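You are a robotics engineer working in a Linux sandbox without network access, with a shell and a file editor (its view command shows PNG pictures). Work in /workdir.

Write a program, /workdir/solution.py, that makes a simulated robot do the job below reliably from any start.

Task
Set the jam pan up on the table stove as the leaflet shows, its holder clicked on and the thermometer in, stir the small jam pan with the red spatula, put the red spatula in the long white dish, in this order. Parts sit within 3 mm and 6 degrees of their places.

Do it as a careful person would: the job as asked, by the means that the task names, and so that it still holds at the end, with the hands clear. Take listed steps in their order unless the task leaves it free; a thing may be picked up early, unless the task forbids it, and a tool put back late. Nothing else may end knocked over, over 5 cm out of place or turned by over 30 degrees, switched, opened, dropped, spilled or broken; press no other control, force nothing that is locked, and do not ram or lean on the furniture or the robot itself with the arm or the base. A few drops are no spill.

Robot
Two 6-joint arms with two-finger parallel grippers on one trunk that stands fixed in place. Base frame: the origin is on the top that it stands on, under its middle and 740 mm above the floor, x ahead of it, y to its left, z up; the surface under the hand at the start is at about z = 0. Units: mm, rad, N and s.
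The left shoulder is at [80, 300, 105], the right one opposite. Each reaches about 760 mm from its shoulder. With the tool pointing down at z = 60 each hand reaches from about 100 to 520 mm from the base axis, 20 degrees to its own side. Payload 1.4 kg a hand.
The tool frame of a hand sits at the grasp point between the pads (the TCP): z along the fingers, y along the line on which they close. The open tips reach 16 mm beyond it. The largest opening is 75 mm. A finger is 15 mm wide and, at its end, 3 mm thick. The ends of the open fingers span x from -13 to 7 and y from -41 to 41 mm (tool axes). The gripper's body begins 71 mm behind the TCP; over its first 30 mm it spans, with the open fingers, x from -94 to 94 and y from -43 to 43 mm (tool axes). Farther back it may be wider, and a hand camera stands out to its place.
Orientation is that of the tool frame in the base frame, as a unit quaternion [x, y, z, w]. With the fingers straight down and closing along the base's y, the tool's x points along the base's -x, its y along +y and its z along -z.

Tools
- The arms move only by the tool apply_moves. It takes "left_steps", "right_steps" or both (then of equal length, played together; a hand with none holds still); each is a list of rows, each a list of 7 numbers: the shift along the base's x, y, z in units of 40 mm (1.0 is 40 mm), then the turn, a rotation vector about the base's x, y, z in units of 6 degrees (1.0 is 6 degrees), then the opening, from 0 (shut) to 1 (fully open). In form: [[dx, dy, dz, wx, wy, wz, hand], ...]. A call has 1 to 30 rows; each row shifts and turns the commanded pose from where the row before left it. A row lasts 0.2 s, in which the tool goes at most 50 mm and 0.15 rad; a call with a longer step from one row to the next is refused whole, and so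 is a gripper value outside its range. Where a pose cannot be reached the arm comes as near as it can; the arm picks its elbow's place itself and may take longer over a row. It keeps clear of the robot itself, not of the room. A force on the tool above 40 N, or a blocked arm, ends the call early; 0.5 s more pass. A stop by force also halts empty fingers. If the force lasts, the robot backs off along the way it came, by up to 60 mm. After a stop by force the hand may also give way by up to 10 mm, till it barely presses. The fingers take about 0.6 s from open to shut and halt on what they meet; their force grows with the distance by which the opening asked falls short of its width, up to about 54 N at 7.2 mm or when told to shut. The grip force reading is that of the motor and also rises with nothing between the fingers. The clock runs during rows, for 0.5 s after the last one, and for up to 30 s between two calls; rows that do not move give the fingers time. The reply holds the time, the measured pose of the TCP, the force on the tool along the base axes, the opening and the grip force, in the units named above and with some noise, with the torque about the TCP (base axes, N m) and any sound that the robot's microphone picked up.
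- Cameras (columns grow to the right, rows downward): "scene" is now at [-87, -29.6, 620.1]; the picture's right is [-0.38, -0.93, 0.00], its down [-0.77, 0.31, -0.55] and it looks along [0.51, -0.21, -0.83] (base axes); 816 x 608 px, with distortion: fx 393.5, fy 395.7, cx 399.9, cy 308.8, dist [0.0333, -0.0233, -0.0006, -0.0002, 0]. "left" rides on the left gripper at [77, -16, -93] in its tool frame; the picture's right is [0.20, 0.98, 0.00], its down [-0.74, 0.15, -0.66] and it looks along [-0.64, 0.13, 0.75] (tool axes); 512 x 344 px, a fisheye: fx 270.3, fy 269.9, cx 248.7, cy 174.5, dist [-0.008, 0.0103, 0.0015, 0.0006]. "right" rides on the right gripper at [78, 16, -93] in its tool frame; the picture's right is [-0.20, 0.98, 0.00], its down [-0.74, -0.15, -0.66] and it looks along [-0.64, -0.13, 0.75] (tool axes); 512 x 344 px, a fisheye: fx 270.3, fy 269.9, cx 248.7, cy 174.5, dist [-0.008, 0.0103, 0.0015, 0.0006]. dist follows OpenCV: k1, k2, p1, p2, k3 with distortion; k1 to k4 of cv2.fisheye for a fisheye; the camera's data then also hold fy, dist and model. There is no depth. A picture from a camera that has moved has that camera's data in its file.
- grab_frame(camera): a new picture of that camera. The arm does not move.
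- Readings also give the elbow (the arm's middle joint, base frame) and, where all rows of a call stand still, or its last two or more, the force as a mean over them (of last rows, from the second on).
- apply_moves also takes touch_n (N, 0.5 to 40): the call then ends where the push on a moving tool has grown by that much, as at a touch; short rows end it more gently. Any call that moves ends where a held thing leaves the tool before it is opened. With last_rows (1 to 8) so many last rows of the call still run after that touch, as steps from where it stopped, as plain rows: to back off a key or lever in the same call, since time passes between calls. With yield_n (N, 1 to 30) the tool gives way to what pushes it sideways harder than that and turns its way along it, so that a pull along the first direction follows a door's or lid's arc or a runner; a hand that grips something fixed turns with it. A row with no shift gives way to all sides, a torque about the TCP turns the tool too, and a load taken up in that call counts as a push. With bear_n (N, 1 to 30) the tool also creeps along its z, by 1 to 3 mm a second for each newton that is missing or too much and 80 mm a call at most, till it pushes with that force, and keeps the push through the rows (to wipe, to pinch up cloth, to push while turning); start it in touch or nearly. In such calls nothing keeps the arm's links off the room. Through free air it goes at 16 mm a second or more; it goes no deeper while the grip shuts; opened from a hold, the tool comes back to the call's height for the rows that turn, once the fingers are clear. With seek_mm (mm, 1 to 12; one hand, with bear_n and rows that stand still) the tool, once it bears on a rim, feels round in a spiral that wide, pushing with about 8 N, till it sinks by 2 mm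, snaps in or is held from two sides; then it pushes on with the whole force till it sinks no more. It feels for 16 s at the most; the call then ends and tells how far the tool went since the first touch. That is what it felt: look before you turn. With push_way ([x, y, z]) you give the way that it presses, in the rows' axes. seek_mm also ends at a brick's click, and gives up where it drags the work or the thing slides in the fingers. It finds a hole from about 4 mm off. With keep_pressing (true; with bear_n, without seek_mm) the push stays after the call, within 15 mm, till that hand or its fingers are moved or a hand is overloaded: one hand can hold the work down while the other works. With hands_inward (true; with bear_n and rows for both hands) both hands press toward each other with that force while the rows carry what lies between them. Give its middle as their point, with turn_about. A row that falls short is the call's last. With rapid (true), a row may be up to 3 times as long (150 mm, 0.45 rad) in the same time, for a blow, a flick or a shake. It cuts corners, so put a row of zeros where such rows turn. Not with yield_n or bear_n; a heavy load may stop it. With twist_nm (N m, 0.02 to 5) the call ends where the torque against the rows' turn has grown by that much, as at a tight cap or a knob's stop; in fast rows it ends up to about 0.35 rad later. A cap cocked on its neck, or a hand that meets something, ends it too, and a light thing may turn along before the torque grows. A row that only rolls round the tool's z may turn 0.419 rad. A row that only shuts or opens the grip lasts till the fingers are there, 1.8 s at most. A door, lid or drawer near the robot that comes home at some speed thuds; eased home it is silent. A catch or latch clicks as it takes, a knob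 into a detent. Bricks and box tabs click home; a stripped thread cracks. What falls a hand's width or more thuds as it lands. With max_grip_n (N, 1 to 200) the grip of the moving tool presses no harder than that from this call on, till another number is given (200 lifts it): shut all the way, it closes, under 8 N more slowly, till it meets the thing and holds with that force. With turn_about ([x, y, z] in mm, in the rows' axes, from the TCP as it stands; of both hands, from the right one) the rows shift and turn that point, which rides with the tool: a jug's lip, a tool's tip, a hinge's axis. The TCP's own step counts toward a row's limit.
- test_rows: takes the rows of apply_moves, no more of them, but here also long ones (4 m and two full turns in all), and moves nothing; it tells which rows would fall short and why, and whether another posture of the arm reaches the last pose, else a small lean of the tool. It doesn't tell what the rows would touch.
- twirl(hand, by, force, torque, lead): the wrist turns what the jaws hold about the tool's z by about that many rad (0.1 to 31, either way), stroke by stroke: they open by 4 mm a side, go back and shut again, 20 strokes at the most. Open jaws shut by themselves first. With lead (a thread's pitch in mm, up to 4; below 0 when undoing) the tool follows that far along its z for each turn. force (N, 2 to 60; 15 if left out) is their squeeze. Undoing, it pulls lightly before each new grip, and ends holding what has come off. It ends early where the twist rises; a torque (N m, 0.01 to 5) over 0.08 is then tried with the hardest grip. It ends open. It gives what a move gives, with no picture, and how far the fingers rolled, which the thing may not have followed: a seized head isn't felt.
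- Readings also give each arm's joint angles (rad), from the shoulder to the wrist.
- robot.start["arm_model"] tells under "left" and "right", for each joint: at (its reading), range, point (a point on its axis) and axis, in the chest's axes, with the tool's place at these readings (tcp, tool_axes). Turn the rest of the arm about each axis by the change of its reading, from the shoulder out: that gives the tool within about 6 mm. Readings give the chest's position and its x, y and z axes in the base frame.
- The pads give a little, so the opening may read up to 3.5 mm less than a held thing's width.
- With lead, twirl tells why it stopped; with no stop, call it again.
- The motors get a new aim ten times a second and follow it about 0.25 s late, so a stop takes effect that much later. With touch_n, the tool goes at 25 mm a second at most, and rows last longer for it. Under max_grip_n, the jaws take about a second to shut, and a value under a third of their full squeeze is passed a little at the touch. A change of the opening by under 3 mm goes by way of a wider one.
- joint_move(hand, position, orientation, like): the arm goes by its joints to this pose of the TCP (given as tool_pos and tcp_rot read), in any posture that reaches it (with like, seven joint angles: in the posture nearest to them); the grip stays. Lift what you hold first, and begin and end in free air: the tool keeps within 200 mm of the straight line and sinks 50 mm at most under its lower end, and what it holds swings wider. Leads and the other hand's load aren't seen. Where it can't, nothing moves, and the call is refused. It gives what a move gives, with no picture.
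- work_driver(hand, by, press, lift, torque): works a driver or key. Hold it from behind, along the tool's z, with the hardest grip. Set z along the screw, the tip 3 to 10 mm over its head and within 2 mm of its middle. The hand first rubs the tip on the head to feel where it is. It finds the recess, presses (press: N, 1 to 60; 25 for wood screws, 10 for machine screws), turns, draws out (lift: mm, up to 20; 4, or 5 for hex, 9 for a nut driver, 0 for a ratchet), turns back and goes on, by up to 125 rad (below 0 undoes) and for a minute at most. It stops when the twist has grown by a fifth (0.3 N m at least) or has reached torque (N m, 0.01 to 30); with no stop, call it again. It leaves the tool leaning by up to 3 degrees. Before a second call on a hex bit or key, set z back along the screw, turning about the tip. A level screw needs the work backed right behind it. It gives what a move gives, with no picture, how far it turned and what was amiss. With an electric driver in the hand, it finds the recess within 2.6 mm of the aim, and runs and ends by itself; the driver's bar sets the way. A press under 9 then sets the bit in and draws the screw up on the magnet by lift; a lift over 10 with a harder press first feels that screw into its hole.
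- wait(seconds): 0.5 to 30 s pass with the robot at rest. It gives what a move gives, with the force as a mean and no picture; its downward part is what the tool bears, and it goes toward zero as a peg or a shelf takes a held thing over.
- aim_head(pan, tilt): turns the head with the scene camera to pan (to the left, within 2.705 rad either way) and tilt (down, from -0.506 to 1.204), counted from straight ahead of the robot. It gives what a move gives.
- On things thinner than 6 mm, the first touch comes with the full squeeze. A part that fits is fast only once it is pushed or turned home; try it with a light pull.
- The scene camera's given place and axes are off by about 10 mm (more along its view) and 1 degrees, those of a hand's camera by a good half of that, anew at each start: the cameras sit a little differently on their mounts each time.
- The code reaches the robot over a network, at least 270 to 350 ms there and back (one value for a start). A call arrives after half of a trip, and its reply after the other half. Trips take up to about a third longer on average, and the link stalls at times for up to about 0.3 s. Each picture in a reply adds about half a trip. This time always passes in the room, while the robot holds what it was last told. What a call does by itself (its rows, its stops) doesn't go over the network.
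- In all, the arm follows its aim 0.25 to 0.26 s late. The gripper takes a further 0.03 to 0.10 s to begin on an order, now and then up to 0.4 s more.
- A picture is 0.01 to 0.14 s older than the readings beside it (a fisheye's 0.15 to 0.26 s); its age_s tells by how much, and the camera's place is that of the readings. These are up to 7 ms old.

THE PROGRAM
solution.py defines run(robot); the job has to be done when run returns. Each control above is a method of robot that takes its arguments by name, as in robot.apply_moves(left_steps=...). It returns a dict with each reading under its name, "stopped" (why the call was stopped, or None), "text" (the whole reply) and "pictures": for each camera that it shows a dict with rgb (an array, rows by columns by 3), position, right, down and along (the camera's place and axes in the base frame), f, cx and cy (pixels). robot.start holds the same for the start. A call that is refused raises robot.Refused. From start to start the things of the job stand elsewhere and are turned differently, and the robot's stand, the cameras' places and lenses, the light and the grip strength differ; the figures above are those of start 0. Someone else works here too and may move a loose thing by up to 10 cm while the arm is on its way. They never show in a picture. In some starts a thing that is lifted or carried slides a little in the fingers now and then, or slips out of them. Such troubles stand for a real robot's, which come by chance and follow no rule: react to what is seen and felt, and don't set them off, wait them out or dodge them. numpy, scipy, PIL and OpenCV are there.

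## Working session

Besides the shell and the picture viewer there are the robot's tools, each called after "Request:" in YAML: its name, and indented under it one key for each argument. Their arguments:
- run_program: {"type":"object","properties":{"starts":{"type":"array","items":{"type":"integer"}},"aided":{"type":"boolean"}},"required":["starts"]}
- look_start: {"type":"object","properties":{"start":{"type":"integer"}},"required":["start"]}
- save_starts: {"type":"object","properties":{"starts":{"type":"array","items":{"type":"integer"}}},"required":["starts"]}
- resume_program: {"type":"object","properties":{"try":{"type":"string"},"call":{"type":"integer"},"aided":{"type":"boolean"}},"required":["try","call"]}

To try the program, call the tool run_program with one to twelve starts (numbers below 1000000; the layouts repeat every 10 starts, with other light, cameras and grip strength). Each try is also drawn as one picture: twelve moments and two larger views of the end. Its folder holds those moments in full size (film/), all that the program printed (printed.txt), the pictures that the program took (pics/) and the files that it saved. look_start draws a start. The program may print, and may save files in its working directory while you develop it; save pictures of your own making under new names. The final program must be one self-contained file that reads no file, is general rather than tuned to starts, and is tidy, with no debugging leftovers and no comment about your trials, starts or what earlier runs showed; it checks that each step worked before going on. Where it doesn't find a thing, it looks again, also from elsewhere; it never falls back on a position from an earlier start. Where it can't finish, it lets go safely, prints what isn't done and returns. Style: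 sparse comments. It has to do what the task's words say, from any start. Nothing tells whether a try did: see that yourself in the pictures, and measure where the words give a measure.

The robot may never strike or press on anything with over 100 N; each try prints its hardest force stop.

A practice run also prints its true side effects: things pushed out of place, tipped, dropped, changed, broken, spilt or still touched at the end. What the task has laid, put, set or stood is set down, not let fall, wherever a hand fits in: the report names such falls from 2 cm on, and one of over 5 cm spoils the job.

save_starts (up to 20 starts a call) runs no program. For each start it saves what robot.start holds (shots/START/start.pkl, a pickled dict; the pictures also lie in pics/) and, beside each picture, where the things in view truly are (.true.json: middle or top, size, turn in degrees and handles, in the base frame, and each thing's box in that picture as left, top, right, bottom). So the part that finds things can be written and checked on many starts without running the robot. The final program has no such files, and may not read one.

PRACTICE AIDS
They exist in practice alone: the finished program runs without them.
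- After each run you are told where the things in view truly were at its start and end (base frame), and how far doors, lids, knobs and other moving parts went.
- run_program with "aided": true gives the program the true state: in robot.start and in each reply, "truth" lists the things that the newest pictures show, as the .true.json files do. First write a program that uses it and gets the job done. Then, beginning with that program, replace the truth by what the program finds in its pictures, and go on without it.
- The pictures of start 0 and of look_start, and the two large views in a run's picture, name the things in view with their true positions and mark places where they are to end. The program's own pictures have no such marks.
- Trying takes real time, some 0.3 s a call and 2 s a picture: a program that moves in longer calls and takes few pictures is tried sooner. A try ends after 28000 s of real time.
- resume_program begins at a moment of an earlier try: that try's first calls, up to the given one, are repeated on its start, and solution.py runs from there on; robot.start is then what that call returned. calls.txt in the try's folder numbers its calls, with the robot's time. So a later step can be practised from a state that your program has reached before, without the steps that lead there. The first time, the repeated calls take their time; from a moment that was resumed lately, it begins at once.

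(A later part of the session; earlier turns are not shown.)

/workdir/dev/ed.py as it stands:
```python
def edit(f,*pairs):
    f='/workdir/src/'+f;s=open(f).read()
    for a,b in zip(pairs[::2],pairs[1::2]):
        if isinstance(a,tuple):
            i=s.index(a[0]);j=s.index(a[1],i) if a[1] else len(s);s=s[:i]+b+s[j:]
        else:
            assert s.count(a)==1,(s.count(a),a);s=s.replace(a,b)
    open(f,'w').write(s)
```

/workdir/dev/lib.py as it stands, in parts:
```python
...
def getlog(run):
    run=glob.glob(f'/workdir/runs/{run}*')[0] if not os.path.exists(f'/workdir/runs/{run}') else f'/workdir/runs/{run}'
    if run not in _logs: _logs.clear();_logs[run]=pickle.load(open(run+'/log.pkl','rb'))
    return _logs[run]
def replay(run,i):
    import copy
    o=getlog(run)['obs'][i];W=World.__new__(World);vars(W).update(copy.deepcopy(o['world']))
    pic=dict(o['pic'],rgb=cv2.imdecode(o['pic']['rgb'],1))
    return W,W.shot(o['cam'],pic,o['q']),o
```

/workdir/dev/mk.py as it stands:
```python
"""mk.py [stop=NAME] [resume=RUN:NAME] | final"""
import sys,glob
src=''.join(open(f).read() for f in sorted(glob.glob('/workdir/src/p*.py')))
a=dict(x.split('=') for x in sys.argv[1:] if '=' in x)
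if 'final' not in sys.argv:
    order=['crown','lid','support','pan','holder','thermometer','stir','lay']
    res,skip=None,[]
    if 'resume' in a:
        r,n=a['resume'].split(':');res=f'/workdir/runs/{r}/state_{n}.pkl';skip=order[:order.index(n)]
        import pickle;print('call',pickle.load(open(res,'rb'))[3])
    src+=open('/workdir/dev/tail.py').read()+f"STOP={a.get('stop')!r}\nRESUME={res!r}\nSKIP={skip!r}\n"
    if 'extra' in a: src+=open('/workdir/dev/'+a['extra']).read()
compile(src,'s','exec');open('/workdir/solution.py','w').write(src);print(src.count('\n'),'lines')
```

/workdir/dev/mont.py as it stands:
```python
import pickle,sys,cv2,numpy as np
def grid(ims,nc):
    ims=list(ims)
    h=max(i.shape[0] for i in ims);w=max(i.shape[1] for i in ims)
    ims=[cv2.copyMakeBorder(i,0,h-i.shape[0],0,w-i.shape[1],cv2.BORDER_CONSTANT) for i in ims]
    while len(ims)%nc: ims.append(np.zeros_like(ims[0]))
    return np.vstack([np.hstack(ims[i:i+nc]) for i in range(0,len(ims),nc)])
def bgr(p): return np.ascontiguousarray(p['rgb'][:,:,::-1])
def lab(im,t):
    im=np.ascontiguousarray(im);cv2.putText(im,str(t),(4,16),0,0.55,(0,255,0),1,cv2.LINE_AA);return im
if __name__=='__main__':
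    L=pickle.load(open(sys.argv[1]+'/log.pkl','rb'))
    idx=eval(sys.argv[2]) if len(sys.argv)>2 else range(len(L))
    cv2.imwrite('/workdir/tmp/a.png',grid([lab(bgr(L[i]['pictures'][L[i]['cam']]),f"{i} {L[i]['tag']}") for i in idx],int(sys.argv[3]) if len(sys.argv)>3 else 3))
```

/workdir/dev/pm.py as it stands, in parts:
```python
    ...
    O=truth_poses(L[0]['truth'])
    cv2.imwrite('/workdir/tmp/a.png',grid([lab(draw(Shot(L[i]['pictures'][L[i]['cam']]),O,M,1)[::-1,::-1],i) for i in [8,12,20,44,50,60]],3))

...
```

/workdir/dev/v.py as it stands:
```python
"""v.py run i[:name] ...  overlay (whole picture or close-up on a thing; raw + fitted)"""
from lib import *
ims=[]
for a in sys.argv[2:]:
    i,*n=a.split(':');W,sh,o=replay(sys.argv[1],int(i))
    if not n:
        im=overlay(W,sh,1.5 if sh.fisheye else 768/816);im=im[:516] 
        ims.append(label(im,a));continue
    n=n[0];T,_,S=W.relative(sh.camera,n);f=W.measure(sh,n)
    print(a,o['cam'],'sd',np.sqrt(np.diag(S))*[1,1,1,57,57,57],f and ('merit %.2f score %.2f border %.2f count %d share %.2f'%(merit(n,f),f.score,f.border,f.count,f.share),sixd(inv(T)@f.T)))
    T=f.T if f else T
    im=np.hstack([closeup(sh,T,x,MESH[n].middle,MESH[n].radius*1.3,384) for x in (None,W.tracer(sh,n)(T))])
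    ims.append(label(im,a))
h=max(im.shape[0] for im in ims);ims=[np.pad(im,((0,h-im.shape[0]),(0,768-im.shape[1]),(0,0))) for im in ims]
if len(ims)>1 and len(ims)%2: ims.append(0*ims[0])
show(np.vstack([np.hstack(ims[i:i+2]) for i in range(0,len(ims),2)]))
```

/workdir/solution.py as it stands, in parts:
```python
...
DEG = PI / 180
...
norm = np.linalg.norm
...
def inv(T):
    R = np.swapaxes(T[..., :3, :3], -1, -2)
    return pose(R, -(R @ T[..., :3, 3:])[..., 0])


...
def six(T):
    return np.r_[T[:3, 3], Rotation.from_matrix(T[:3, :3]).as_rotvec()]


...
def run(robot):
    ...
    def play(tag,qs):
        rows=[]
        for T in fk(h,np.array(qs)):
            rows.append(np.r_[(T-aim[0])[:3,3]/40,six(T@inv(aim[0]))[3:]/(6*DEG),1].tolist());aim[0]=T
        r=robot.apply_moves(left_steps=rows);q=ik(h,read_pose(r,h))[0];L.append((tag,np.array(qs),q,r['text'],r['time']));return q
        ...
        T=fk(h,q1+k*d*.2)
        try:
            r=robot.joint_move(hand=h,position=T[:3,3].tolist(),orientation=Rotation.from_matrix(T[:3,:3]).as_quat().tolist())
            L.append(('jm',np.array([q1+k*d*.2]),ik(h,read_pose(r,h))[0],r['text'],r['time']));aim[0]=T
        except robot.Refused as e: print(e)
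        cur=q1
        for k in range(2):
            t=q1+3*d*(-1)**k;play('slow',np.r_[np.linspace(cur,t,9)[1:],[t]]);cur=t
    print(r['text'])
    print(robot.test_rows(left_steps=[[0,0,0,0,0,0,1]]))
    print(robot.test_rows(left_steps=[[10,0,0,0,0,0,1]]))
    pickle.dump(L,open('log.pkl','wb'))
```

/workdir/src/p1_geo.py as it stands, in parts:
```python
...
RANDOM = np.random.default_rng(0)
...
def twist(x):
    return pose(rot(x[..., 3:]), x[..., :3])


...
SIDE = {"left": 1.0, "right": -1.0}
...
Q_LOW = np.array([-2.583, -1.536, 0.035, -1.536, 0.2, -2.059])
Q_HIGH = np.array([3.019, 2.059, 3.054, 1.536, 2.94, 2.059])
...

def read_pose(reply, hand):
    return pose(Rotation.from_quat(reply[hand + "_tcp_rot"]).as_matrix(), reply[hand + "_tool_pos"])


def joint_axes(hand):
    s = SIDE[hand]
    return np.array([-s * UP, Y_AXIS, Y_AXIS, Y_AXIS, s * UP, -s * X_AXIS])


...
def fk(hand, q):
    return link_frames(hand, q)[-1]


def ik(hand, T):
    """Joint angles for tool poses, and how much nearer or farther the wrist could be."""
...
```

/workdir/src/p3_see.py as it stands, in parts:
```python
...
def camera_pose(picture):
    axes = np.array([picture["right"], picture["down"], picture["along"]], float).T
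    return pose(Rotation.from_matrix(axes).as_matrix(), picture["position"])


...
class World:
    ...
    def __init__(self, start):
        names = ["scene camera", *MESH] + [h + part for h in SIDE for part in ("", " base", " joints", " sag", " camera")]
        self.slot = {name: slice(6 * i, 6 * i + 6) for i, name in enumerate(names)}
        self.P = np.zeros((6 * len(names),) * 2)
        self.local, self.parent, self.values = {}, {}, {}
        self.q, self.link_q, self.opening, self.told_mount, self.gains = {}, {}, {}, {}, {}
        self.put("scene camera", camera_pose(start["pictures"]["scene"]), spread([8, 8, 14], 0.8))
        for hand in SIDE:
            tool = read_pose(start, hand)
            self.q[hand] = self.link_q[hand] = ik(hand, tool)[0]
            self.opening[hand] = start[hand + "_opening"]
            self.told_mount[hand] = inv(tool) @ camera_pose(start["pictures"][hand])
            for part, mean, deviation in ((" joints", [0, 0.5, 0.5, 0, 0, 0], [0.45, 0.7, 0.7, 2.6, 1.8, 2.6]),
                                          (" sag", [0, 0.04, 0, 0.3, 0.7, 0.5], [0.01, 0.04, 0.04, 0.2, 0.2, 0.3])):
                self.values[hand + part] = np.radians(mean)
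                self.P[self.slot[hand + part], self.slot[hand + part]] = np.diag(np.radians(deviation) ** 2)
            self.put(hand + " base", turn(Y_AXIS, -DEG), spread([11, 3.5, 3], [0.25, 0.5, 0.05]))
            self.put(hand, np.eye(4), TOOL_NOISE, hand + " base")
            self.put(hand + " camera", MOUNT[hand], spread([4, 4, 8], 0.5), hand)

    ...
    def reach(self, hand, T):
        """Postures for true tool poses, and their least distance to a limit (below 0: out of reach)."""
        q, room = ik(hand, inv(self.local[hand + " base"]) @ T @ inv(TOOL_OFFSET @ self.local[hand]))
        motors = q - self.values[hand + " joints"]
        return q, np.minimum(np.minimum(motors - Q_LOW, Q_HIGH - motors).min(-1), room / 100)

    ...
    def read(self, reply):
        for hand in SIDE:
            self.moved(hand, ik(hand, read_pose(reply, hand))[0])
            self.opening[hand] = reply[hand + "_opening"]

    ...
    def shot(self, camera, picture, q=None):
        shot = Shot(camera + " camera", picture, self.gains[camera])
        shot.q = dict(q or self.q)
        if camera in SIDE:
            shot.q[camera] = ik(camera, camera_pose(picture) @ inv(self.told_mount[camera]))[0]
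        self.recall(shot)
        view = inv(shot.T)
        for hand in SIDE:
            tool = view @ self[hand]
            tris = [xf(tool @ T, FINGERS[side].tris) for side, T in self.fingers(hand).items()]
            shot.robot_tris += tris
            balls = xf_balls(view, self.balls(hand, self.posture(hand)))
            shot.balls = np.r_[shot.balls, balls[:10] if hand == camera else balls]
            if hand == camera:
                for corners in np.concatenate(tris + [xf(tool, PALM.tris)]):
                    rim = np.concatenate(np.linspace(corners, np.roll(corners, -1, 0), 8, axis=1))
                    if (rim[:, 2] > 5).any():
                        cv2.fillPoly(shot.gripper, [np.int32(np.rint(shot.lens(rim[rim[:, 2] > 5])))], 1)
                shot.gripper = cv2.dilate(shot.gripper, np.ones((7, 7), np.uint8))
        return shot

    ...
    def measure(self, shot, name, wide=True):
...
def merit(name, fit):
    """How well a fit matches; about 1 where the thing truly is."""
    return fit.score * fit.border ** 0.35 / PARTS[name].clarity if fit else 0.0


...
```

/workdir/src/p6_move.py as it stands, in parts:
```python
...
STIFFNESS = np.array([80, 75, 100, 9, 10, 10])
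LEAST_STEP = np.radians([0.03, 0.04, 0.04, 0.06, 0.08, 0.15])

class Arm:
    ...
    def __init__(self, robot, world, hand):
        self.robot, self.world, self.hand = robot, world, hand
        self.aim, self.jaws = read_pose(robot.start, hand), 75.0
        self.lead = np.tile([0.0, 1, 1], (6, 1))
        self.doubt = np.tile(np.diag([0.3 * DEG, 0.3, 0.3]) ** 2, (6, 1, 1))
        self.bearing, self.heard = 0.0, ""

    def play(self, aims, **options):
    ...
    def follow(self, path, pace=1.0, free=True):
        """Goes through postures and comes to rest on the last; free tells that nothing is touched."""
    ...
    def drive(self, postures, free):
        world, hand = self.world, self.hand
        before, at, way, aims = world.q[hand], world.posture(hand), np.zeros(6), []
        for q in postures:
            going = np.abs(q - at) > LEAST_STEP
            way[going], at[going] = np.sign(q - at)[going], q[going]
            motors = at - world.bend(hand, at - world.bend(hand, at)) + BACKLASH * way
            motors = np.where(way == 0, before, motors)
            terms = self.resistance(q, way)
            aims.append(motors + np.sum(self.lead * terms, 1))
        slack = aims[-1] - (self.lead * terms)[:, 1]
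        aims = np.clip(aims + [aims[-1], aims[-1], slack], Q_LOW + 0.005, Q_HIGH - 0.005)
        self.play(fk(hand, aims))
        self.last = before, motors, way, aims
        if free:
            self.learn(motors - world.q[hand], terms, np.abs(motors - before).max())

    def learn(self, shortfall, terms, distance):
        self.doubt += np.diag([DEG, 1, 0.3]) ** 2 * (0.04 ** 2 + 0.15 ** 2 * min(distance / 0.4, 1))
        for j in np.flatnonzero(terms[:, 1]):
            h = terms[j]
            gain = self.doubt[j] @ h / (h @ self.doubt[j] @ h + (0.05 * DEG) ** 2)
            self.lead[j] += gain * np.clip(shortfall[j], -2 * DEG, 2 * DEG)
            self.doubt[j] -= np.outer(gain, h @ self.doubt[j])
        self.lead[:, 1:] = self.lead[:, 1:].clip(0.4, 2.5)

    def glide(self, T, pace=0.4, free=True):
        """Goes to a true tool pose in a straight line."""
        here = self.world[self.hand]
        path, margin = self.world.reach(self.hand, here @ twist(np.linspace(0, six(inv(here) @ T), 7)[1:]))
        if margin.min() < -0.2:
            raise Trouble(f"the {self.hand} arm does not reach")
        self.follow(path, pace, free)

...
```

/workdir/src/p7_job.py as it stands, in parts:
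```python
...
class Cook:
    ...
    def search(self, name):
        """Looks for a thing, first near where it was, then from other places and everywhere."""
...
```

```bash
cd /workdir; python - <<'E'
s=open('solution.py').read()
s=s.replace("rows.append(np.r_[(T-aim[0])[:3,3]/40,six(T@inv(aim[0]))[3:]/(6*DEG),1].tolist());aim[0]=T",
"s=np.r_[(T-aim[0])[:3,3]/40,six(T@inv(aim[0]))[3:]/(6*DEG)];n=int(max(norm(s[:3])/1.24,norm(s[3:])/1.42))+1;rows+=[(s/n).tolist()+[1]]*n;aim[0]=T")
s=s.replace("    print(r['text'])\n","    print(r['text']);pickle.dump(L,open('log.pkl','wb'))\n")
open('solution.py','w').write(s)
E
```

```text
(no output)
```

Request:
run_program:
  starts: [1]
  aided: true

```text
start 1: the program ran to its end; ended at 159 s after 96 calls; force stops 0; side effects: none; picture: runs/014_start1/film.png
truly, at the start (base frame, mm): table stove middle [273.0, 44.0, 36.0], turned 166.0 degrees; brass burner crown middle [347.0, -210.0, 18.0], turned -17.0 degrees; small burner lid middle [442.0, -206.0, 20.0], turned -177.0 degrees; pan support middle [257.0, 362.0, 32.0], turned 128.0 degrees; small jam pan middle [481.0, 385.0, 48.0], turned -90.0 degrees; sugar thermometer middle [362.0, -390.0, 28.0], turned -87.0 degrees; thermometer holder middle [239.0, -215.0, 40.0], turned -87.0 degrees; red spatula middle [351.0, -305.0, 28.0], turned -87.0 degrees; stove dish top [595.0, -330.0, 4.0], turned -90.0 degrees; tool board middle [360.0, -290.0, 20.0], turned -87.0 degrees; pan board middle [390.0, 360.0, 5.0], turned -90.0 degrees; long white dish middle [595.0, -330.0, 8.0], turned -90.0 degrees; checked tea towel middle [330.0, -528.0, 26.0], its own corners [[342.0, -460.0, 1.0], [235.0, -494.0, 1.0], [270.0, -588.0, 1.0],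 [355.0, -480.0, 38.0]], 21% lying open; blue t-shirt middle [354.0, 610.0, 32.0], its own corners (two of the hem, then the upper outer ends) [[350.0, 689.0, 1.0], [358.0, 617.0, 1.0], [256.0, 561.0, 1.0], [431.0, 665.0, 1.0]], the middle of its top edge [332.0, 526.0, 5.0], 20% lying open; table stove leaflet middle [670.0, 45.0, 133.0], turned -90.0 degrees; green jar cloth middle [628.0, 615.0, 15.0], its own corners [[594.0, 658.0, 3.0], [609.0, 524.0, 35.0], [683.0, 519.0, 10.0], [699.0, 663.0, 1.0]], 39% lying open
truly, at the end (base frame, mm): table stove middle [273.0, 44.0, 36.0], turned 166.0 degrees; brass burner crown middle [347.0, -210.0, 18.0], turned -17.0 degrees; small burner lid middle [442.0, -206.0, 20.0], turned -177.0 degrees; pan support middle [257.0, 362.0, 32.0], turned 128.0 degrees; small jam pan middle [481.0, 385.0, 48.0], turned -90.0 degrees; sugar thermometer middle [362.0, -390.0, 28.0], turned -87.0 degrees; thermometer holder middle [239.0, -215.0, 40.0], turned -87.0 degrees; red spatula middle [351.0, -305.0, 28.0], turned -87.0 degrees; stove dish top [595.0, -330.0, 4.0], turned -90.0 degrees; tool board middle [360.0, -290.0, 20.0], turned -87.0 degrees; long white dish middle [595.0, -330.0, 8.0], turned -90.0 degrees; checked tea towel middle [330.0, -528.0, 26.0], its own corners [[342.0, -460.0, 1.0], [235.0, -494.0, 1.0], [270.0, -588.0, 1.0], [355.0, -480.0, 38.0]], 21% lying open; table stove leaflet middle [670.0, 45.0, 133.0], turned -90.0 degrees
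pen': 0.21}, {'name': 'table stove leaflet', 'centre': [670.0, 45.0, 133.0], 'size': [420.0, 193.0, 265.0], 'yaw': -90.0, 'tilt': 0, 'foot_top_z': [0.0, 265.0]}], 'pictures': {}}
{'stopped': None, 'text': 'left hand would fall short: row 1 (row 1: the arm is stretched; short by 372.0 mm and 0.0 rad; no clear posture reaches the last pose from here)', 'left hand would fall short': 'row 1 (row 1: the arm is stretched; short by 372.0 mm and 0.0 rad; no clear posture reaches the last pose from here)', 'truth': [{'name': 'table stove', 'centre': [273.0, 44.0, 36.0], 'size': [240.0, 252.0, 71.0], 'yaw': 166.0, 'tilt': 0, 'foot_top_z': [0.0, 71.0]}, {'name': 'brass burner crown', 'centre': [347.0, -210.0, 18.0], 'size': [58.0, 55.0, 16.0], 'yaw': -17.0, 'tilt': 0, 'foot_top_z': [10.0, 26.0]}, {'name': 'small burner lid', 'centre': [442.0, -206.0, 20.0], 'size': [54.0, 54.0, 16.0], 'yaw': -177.0, 'tilt': 0, 'foot_top_z': [12.0, 28.0]}, {'name': 'pan support', 'centre': [257.0, 362.0, 32.0], 'size': [176.0, 176.0, 43.0], 'yaw': 128.0, 'tilt': 0, 'foot_top_z': [10.0, 53.0]}, {'name': 'small jam pan', 'centre': [481.0, 385.0, 48.0], 'size': [227.0, 160.0, 75.0], 'yaw': -90.0, 'tilt': 0, 'foot_top_z': [10.0, 85.0]}, {'name': 'sugar thermometer', 'centre': [362.0, -390.0, 28.0], 'size': [30.0, 12.0, 205.0], 'yaw': -87.0, 'tilt': 90, 'foot_top_z': [22.0, 34.0]}, {'name': 'thermometer holder', 'centre': [239.0, -215.0, 40.0], 'size': [36.0, 28.0, 32.0], 'yaw': -87.0, 'tilt': 4, 'foot_top_z': [23.0, 57.0]}, {'name': 'red spatula', 'centre': [351.0, -305.0, 28.0], 'size': [52.0, 10.0, 250.0], 'yaw': -87.0, 'tilt': 91, 'foot_top_z': [22.0, 35.0]}, {'name': 'stove dish', 'top': [595.0, -330.0, 4.0], 'size': [282.0, 82.0], 'yaw': -90.0}, {'name': 'tool board', 'centre': [360.0, -290.0, 20.0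], 'size': [280.0, 330.0, 40.0], 'yaw': -87.0, 'tilt': 0, 'foot_top_z': [0.0, 40.0]}, {'name': 'long white dish', 'centre': [595.0, -330.0, 8.0], 'size': [290.0, 90.0, 16.0], 'yaw': -90.0, 'tilt': 0, 'foot_top_z': [0.0, 16.0]}, {'name': 'checked tea towel', 'centre': [330.0, -528.0, 26.0], 'corners': [[306.0, -613.0, 4.0], [421.0, -539.0, 1.0], [342.0, -460.0, 1.0], [235.0, -494.0, 1.0]], 'top_z': 69.0, 'own_corners': [[342.0, -460.0, 1.0], [235.0, -494.0, 1.0], [270.0, -588.0, 1.0], [355.0, -480.0, 38.0]], 'lies_open': 0.21}, {'name': 'table stove leaflet', 'centre': [670.0, 45.0, 133.0], 'size': [420.0, 193.0, 265.0], 'yaw': -90.0, 'tilt': 0, 'foot_top_z': [0.0, 265.0]}], 'pictures': {}}
```

```bash
cd /workdir/dev; python - <<'E' | sed 's/  */ /g; s/\[ /[/g'
from lib import *
for tag,qs,q,text,t in getlog('014'): print(tag,np.rint((qs[0 if tag in('slack','pulse') else -1]-q)/DEG*100).astype(int))
E
```

```text
go [51 38 -47 -169 87 -61]
slow [48 129 27 129 80 85]
slow [-46 -164 16 -153 -96 -69]
slow [40 108 69 107 51 68]
slow [-56 -173 50 -152 -98 -75]
slow [50 126 46 114 97 89]
slow [-56 -163 19 -148 -91 -69]
slow [49 100 44 119 87 65]
slow [-46 -161 -31 -160 -98 -60]
slow [44 156 -21 167 68 76]
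slow [-45 -122 -105 -109 -81 -55]
fast [42 76 50 105 82 71]
fast [-38 -228 172 -209 -76 -43]
fast [19 68 184 55 74 63]
fast [-33 -201 -3 -145 -66 -71]
fast [45 78 59 96 73 96]
fast [-20 -144 -69 -122 -79 -60]
fast [29 29 237 -1 77 66]
fast [-40 -158 -49 -132 -101 -51]
fast [23 61 160 65 57 90]
fast [-29 -159 -58 -131 -73 -46]
fast [32 100 84 93 76 86]
fast [-21 -196 10 -162 -65 -43]
fastw [27 89 9 82 66 72]
fastw [-31 -175 116 -145 -87 -57]
fastw [37 108 -109 112 83 47]
fastw [-31 -140 71 -107 -85 -69]
fastw [28 120 -128 127 60 85]
fastw [-34 -140 44 -110 -76 -39]
fastw [52 145 -181 178 118 70]
fastw [-33 -157 129 -136 -90 -51]
fastw [34 87 -42 86 88 84]
fastw [-18 -180 142 -174 -41 -47]
fastw [34 85 -34 84 87 102]
fastw [-43 -175 113 -143 -107 -54]
slack [100 112 -93 127 134 107]
slack [-95 -179 113 -133 -107 -62]
slack [88 132 -130 143 114 110]
slack [-88 -179 130 -149 -100 -60]
slack [77 118 -101 127 103 106]
slack [-89 -189 127 -155 -100 -80]
slack [83 85 -99 99 94 111]
slack [-98 -151 56 -107 -124 -84]
slack [84 122 -89 97 104 96]
slack [-87 -141 28 -98 -97 -78]
slack [85 159 -194 179 111 109]
slack [-102 -158 104 -144 -129 -68]
stair [30 96 -18 114 73 74]
stair [40 97 6 111 78 74]
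stair [46 78 67 81 59 83]
stair [51 94 -11 101 75 87]
stair [51 87 31 81 64 71]
stair [49 92 32 81 59 63]
stair [53 94 34 79 68 50]
stair [47 113 25 104 71 64]
stair [40 112 39 98 49 60]
stair [42 114 15 100 57 58]
stair [36 134 -9 130 40 83]
stair [41 119 43 110 49 73]
stair [36 160 -52 166 39 78]
stair [45 114 8 117 54 75]
stair [46 113 10 114 58 75]
stair [50 44 47 41 57 69]
stair [46 73 16 72 54 73]
stair [57 91 8 95 75 78]
stair [48 72 33 50 71 82]
stair [45 92 24 68 70 86]
zero [44 93 21 71 69 86]
zero [38 92 18 72 54 89]
zero [37 96 10 77 53 88]
zero [34 91 9 82 50 87]
pulse [73 99 34 80 71 64]
pulse [79 107 52 83 79 72]
pulse [82 110 81 86 85 80]
pulse [77 60 83 41 70 77]
pulse [82 72 100 57 75 87]
pulse [79 103 8 97 83 80]
pulse [72 113 34 100 72 73]
pulse [74 112 -3 91 78 68]
pulse [81 126 10 109 80 69]
pulse [84 78 149 53 87 77]
pulse [76 108 61 84 83 96]
pulse [81 112 91 83 89 77]
pulse [72 110 73 94 82 75]
pulse [74 135 41 128 78 85]
jm [-32 -182 -151 -183 -176 -135]
slow [42 141 -11 156 68 72]
slow [-63 -156 -45 -132 -97 -76]
jm [44 106 128 109 112 124]
slow [52 134 32 122 87 71]
slow [-53 -144 -40 -119 -89 -53]
jm [39 134 93 153 126 135]
slow [48 139 13 163 68 55]
slow [-53 -155 -36 -159 -96 -68]
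```

```bash
cd /workdir/dev; python - <<'E' | sed 's/  */ /g; s/\[ /[/g'
from lib import *
import re
L=getlog('014');print(L[5][3])
D=[]
for tag,qs,q,text,t in L:
    j=np.array(eval(re.search(r'left_joint angles: (.*)',text).group(1)))[[0,1,3,4,5,6]];D.append((j-q)/DEG)
    if tag in('zero','fast','stair'): print(tag,np.rint((qs[-1]-q)/DEG*100).astype(int),np.rint((qs[-1]-j)/DEG*100).astype(int))
print(np.mean(D,0),np.std(D,0))
E
```

```text
time: 18.8
left_tool_pos: [574.1, 91.7, 319.6]
left_tcp_rot: [0.141, 0.837, -0.098, 0.52]
left_force: [-0.7, 0.9, 0.0]
left_torque: [0.02, -0.03, -0.07]
left_opening: 75.1
left_finger_force: 0.0
left_joint angles: [0.393, 0.466, 0.0, 0.831, 0.73, 1.609, 0.037]
left_elbow: [187.9, 246.9, 341.0]
right_tool_pos: [397.5, -294.2, 126.2]
right_tcp_rot: [0.003, 1.0, 0.007, -0.004]
right_force: [0.1, 0.1, -0.3]
right_torque: [0.07, -0.03, 0.02]
right_opening: 75.1
right_finger_force: 0.1
right_joint angles: [0.009, 0.438, 0.0, 1.286, 1.426, 1.557, 0.014]
right_elbow: [192.0, -299.1, 344.1]
left joints allow a turn about the tool's z of: [2.094, -1.92]
chest position: [-0.0, -0.1, 105.1]
chest axes: [[1.0, 0.0, 0.0], [0.0, 1.0, 0.0], [0.0, 0.0, 1.0]]
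head pan, tilt: [0.14, 0.995]
fast [42 76 50 105 82 71] [42 77 38 122 69 70]
fast [-38 -228 172 -209 -76 -43] [-41 -211 127 -178 -88 -53]
fast [19 68 184 55 74 63] [19 72 169 59 80 70]
fast [-33 -201 -3 -145 -66 -71] [-29 -200 1 -138 -48 -58]
fast [45 78 59 96 73 96] [47 77 61 99 80 93]
fast [-20 -144 -69 -122 -79 -60] [-18 -142 -68 -132 -71 -58]
fast [29 29 237 -1 77 66] [30 37 210 19 69 70]
fast [-40 -158 -49 -132 -101 -51] [-41 -142 -79 -109 -100 -53]
fast [23 61 160 65 57 90] [30 72 152 82 57 93]
fast [-29 -159 -58 -131 -73 -46] [-29 -171 -27 -149 -82 -53]
fast [32 100 84 93 76 86] [30 77 118 71 69 81]
fast [-21 -196 10 -162 -65 -43] [-18 -188 -10 -149 -82 -53]
stair [30 96 -18 114 73 74] [32 90 -1 101 70 71]
stair [40 97 6 111 78 74] [42 100 9 111 69 70]
stair [46 78 67 81 59 83] [52 99 8 121 62 80]
stair [51 94 -11 101 75 87] [50 80 29 68 60 78]
stair [51 87 31 81 64 71] [49 90 39 78 59 71]
stair [49 92 32 81 59 63] [47 100 21 88 69 70]
stair [53 94 34 79 68 50] [52 110 8 98 67 51]
stair [47 113 25 104 71 64] [39 109 18 108 60 61]
stair [40 112 39 98 49 60] [37 107 28 112 53 60]
stair [42 114 15 100 57 58] [41 117 -3 111 51 58]
stair [36 134 -9 130 40 83] [40 127 7 121 38 68]
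stair [41 119 43 110 49 73] [38 132 17 131 43 72]
stair [36 160 -52 166 39 78] [43 142 -13 141 41 82]
stair [45 114 8 117 54 75] [41 117 -3 122 51 70]
stair [46 113 10 114 58 75] [51 110 7 109 50 68]
stair [50 44 47 41 57 69] [50 51 29 50 60 72]
stair [46 73 16 72 54 73] [48 73 27 60 58 71]
stair [57 91 8 95 75 78] [53 83 37 70 68 69]
stair [48 72 33 50 71 82] [51 81 19 57 61 79]
stair [45 92 24 68 70 86] [38 91 17 67 60 78]
zero [44 93 21 71 69 86] [38 91 17 67 60 78]
zero [38 92 18 72 54 89] [38 91 17 67 60 78]
zero [37 96 10 77 53 88] [38 91 17 67 60 78]
zero [34 91 9 82 50 87] [38 91 17 67 60 78]
[0. -0.01 0.02 -0.01 0.02 0.01] [0.04 0.09 0.2 0.14 0.08 0.06]
```

```bash
cd /workdir/dev && cat > /tmp/e.py <<'E'
from ed import edit
edit('p1_geo.py','def joint_axes(hand):','''def read_joints(reply, hand):
    return np.delete(reply[hand + "_joint angles"], 2)


def joint_axes(hand):''')
edit('p3_see.py','''            tool = read_pose(start, hand)
            self.q[hand] = self.link_q[hand] = ik(hand, tool)[0]
''','''            self.q[hand] = self.link_q[hand] = read_joints(start, hand)
''','''            self.told_mount[hand] = inv(tool) @ camera_pose(start["pictures"][hand])
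''','','self.told_mount, self.gains = {}, {}, {}, {}, {}','self.gains = {}, {}, {}, {}',
'self.moved(hand, ik(hand, read_pose(reply, hand))[0])','self.moved(hand, read_joints(reply, hand))',
'''        if camera in SIDE:
            shot.q[camera] = ik(camera, camera_pose(picture) @ inv(self.told_mount[camera]))[0]
''','')
edit('p1_geo.py',('def read_pose','def read_joints'),'')
edit('p6_move.py',
 'self.aim, self.jaws = read_pose(robot.start, hand), 75.0','self.aim, self.jaws = fk(hand, world.q[hand]), 75.0',
 'self.doubt = np.tile(np.diag([0.3 * DEG, 0.3, 0.3]) ** 2, (6, 1, 1))','self.doubt = np.diag(6 * [0.3 * DEG, 0.3, 0.3]) ** 2',
 'LEAST_STEP = ','''# This change of posture hardly moves the tool, so the least noise in the aim shows in it.
STRETCH = np.radians([0, 1, -2, 1, 0, 0])
LEAST_STEP = ''',
 ('        slack = aims[-1]','        self.play(fk'),'''        aims = np.clip(aims + aims[-1:], Q_LOW + 0.005, Q_HIGH - 0.005)
''',
 ('    def learn','    def glide'),'''    def learn(self, shortfall, terms, distance):
        self.doubt += np.diag(6 * [DEG, 1, 0.3]) ** 2 * (0.03 ** 2 + 0.12 ** 2 * min(distance / 0.4, 1))
        moved = terms[:, 1] != 0
        H = (np.eye(6)[:, :, None] * terms).reshape(6, 18)[moved]
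        noise = np.eye(len(H)) * (0.07 * DEG) ** 2 + 0.2 ** 2 * np.outer(STRETCH[moved], STRETCH[moved])
        gain = self.doubt @ H.T @ np.linalg.inv(H @ self.doubt @ H.T + noise)
        self.lead += (gain @ shortfall[moved].clip(-2 * DEG, 2 * DEG)).reshape(6, 3)
        self.lead[:, 1:] = self.lead[:, 1:].clip(0.4, 2.5)
        self.doubt -= gain @ H @ self.doubt

    def nudge(self, T):
        """Makes a small correction, with a run-up that sets the sticking joints sliding."""
        self.drive(self.world.reach(self.hand, T)[0] - np.outer([0.8, 0.8, 0.8, 0.4, 0], STRETCH), True)

''')
E
PYTHONPATH=. python /tmp/e.py; cat > x1.py <<'E'
def real_run(robot):
    C=Cook(robot);W=C.world;A=C.arms['left']
    global say
    out=say;say=lambda *a:0
    for q in ([20,25,45,40,90,0],[10,10,85,75,90,0],[-5,55,50,80,80,20]):
        A.follow([np.radians(q)]);T0=W['left']
        for mode in ('glide','nudge'):
            E=[]
            for k in range(14):
                T=T0@twist(RANDOM.normal(size=6)*[1.2,1.2,1.2,.002,.002,.002]);getattr(A,mode)(T);E.append((W['left']-T)[:3,3])
            out(q,mode,np.sqrt(np.mean(np.square(E),0)),norm(E,axis=1))
E
cd ..; python dev/mk.py extra=x1.py
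```

```text
1756 lines
```

Request:
run_program:
  starts: [1]
  aided: true

```text
start 1: the program ran to its end; ended at 148 s after 87 calls; force stops 0; side effects: stove pan is still touched; picture: runs/015_start1/film.png
truly, at the start (base frame, mm): table stove middle [273.0, 44.0, 36.0], turned 166.0 degrees; brass burner crown middle [347.0, -210.0, 18.0], turned -17.0 degrees; small burner lid middle [442.0, -206.0, 20.0], turned -177.0 degrees; pan support middle [257.0, 362.0, 32.0], turned 128.0 degrees; small jam pan middle [481.0, 385.0, 48.0], turned -90.0 degrees; sugar thermometer middle [362.0, -390.0, 28.0], turned -87.0 degrees; thermometer holder middle [239.0, -215.0, 40.0], turned -87.0 degrees; red spatula middle [351.0, -305.0, 28.0], turned -87.0 degrees; stove dish top [595.0, -330.0, 4.0], turned -90.0 degrees; tool board middle [360.0, -290.0, 20.0], turned -87.0 degrees; pan board middle [390.0, 360.0, 5.0], turned -90.0 degrees; long white dish middle [595.0, -330.0, 8.0], turned -90.0 degrees; checked tea towel middle [330.0, -528.0, 26.0], its own corners [[342.0, -460.0, 1.0], [235.0, -494.0, 1.0], [270.0, -588.0, 1.0], [355.0, -480.0, 38.0]], 21% lying open; blue t-shirt middle [354.0, 610.0, 32.0], its own corners (two of the hem, then the upper outer ends) [[350.0, 689.0, 1.0], [358.0, 617.0, 1.0], [256.0, 561.0, 1.0], [431.0, 665.0, 1.0]], the middle of its top edge [332.0, 526.0, 5.0], 20% lying open; table stove leaflet middle [670.0, 45.0, 133.0], turned -90.0 degrees; green jar cloth middle [628.0, 615.0, 15.0], its own corners [[594.0, 658.0, 3.0], [609.0, 524.0, 35.0], [683.0, 519.0, 10.0], [699.0, 663.0, 1.0]], 39% lying open
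truly, at the end (base frame, mm): table stove middle [273.0, 44.0, 36.0], turned 166.0 degrees; brass burner crown middle [347.0, -210.0, 18.0], turned -17.0 degrees; small burner lid middle [442.0, -206.0, 20.0], turned -177.0 degrees; pan support middle [257.0, 362.0, 32.0], turned 128.0 degrees; small jam pan middle [483.0, 387.0, 48.0], turned -89.0 degrees; sugar thermometer middle [362.0, -390.0, 28.0], turned -87.0 degrees; thermometer holder middle [239.0, -215.0, 40.0], turned -87.0 degrees; red spatula middle [351.0, -305.0, 28.0], turned -87.0 degrees; stove dish top [595.0, -330.0, 4.0], turned -90.0 degrees; tool board middle [360.0, -290.0, 20.0], turned -87.0 degrees; pan board middle [390.0, 360.0, 5.0], turned -90.0 degrees; long white dish middle [595.0, -330.0, 8.0], turned -90.0 degrees; checked tea towel middle [330.0, -528.0, 26.0], its own corners [[342.0, -460.0, 1.0], [235.0, -494.0, 1.0], [270.0, -588.0, 1.0], [355.0, -480.0, 38.0]], 21% lying open; table stove leaflet middle [670.0, 45.0, 133.0], turned -90.0 degrees; blue t-shirt middle [354.0, 610.0, 32.0], its own corners (two of the hem, then the upper outer ends) [[350.0, 689.0, 1.0], [358.0, 617.0, 1.0], [256.0, 561.0, 1.0], [431.0, 665.0, 1.0]], the middle of its top edge [332.0, 526.0, 5.0], 20% lying open; green jar cloth middle [628.0, 615.0, 15.0], its own corners [[594.0, 658.0, 3.0], [609.0, 524.0, 35.0], [683.0, 519.0, 10.0], [699.0, 663.0, 1.0]], 39% lying open
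```

```bash
cd /workdir; head -30 runs/015*/printed.txt | cut -c1-200
```

```text
15 21 [20, 25, 45, 40, 90, 0] glide [1.  0.9 3.4] [ 1.  12.3  3.4  1.5  0.6  0.7  1.5  2.5  1.8  1.5  1.   1.4  2.9  0.9]
29 50 [20, 25, 45, 40, 90, 0] nudge [0.7 0.9 1.7] [3.1 2.6 1.  2.6 0.7 3.4 2.3 2.3 1.  0.9 1.6 2.5 0.7 0.8]
44 70 [10, 10, 85, 75, 90, 0] glide [0.7 0.8 0.8] [1.4 1.3 1.  2.4 1.8 0.9 1.7 0.4 1.2 0.8 0.7 0.8 2.1 0.5]
58 98 [10, 10, 85, 75, 90, 0] nudge [0.4 0.5 0.5] [0.8 0.6 1.4 0.8 0.8 0.8 0.8 0.5 0.7 1.3 0.4 1.4 0.6 0.3]
73 119 [-5, 55, 50, 80, 80, 20] glide [0.9 1.5 2.8] [5.4 2.5 2.8 2.4 5.4 1.5 3.4 2.8 1.4 3.1 2.7 3.2 3.9 2.5]
87 147 [-5, 55, 50, 80, 80, 20] nudge [1.7 0.9 2.5] [4.  3.4 2.2 2.6 1.8 2.3 2.1 3.6 3.4 3.  4.3 3.1 2.8 3.6]
                                                                                                                                                                                                        
```

```bash
cd /workdir/dev; python v.py 011_start4 106 107 112 && cp ../tmp/a.png ../tmp/b.png; python v.py 011_start1 141; python - <<'E'
import cv2
a=cv2.imread('/workdir/tmp/a.png');b=cv2.imread('/workdir/tmp/b.png');b[516:,768:]=a;cv2.imwrite('/workdir/tmp/a.png',b)
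from lib import *
for run,I in (('011_start4',(106,107,108,112,113)),('011_start1',(126,127,129,133,134,136,137,141,144))):
  for i in I:
    W,sh,o=replay(run,i);f=W.measure(sh,'spatula');print(i,o['cam'],f and 'merit %.2f score %.2f border %.2f count %d share %.2f'%(merit('spatula',f),f.score,f.border,f.count,f.share),[(t['centre'],t['tilt']) for t in o['truth'] if t['name']=='red spatula'])
E
```

```text
106 right merit 1.18 score 0.69 border 0.84 count 158 share 0.35 [([364.0, -599.0, 29.0], 91)]
107 right merit 1.12 score 0.68 border 0.75 count 144 share 0.32 [([363.0, -598.0, 62.0], 91)]
108 scene merit 0.87 score 0.55 border 0.67 count 28 share 0.26 [([363.0, -598.0, 62.0], 91)]
112 left merit 0.55 score 0.42 border 0.39 count 232 share 0.66 [([379.0, -241.0, 318.0], 1)]
113 scene merit 0.53 score 0.50 border 0.21 count 150 share 0.91 [([379.0, -241.0, 318.0], 1)]
126 right merit 1.27 score 0.73 border 0.87 count 161 share 0.37 [([351.0, -305.0, 28.0], 91)]
127 right merit 1.29 score 0.75 border 0.85 count 135 share 0.31 [([353.0, -305.0, 59.0], 90)]
129 left merit 0.49 score 0.42 border 0.27 count 207 share 0.55 [([272.0, 48.0, 315.0], 1)]
133 right merit 0.77 score 0.54 border 0.50 count 135 share 0.30 [([595.0, -329.0, 58.0], 87)]
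134 right merit 0.45 score 0.42 border 0.22 count 132 share 0.30 [([596.0, -327.0, 35.0], 85)]
136 right merit 0.32 score 0.33 border 0.18 count 129 share 0.35 [([596.0, -329.0, 9.0], 90)]
137 scene merit 0.36 score 0.33 border 0.22 count 69 share 0.66 [([596.0, -329.0, 9.0], 90)]
141 right merit 0.27 score 0.32 border 0.11 count 129 share 0.35 [([596.0, -329.0, 9.0], 90)]
144 right merit 0.25 score 0.38 border 0.05 count 131 share 0.47 [([596.0, -329.0, 9.0], 90)]
```

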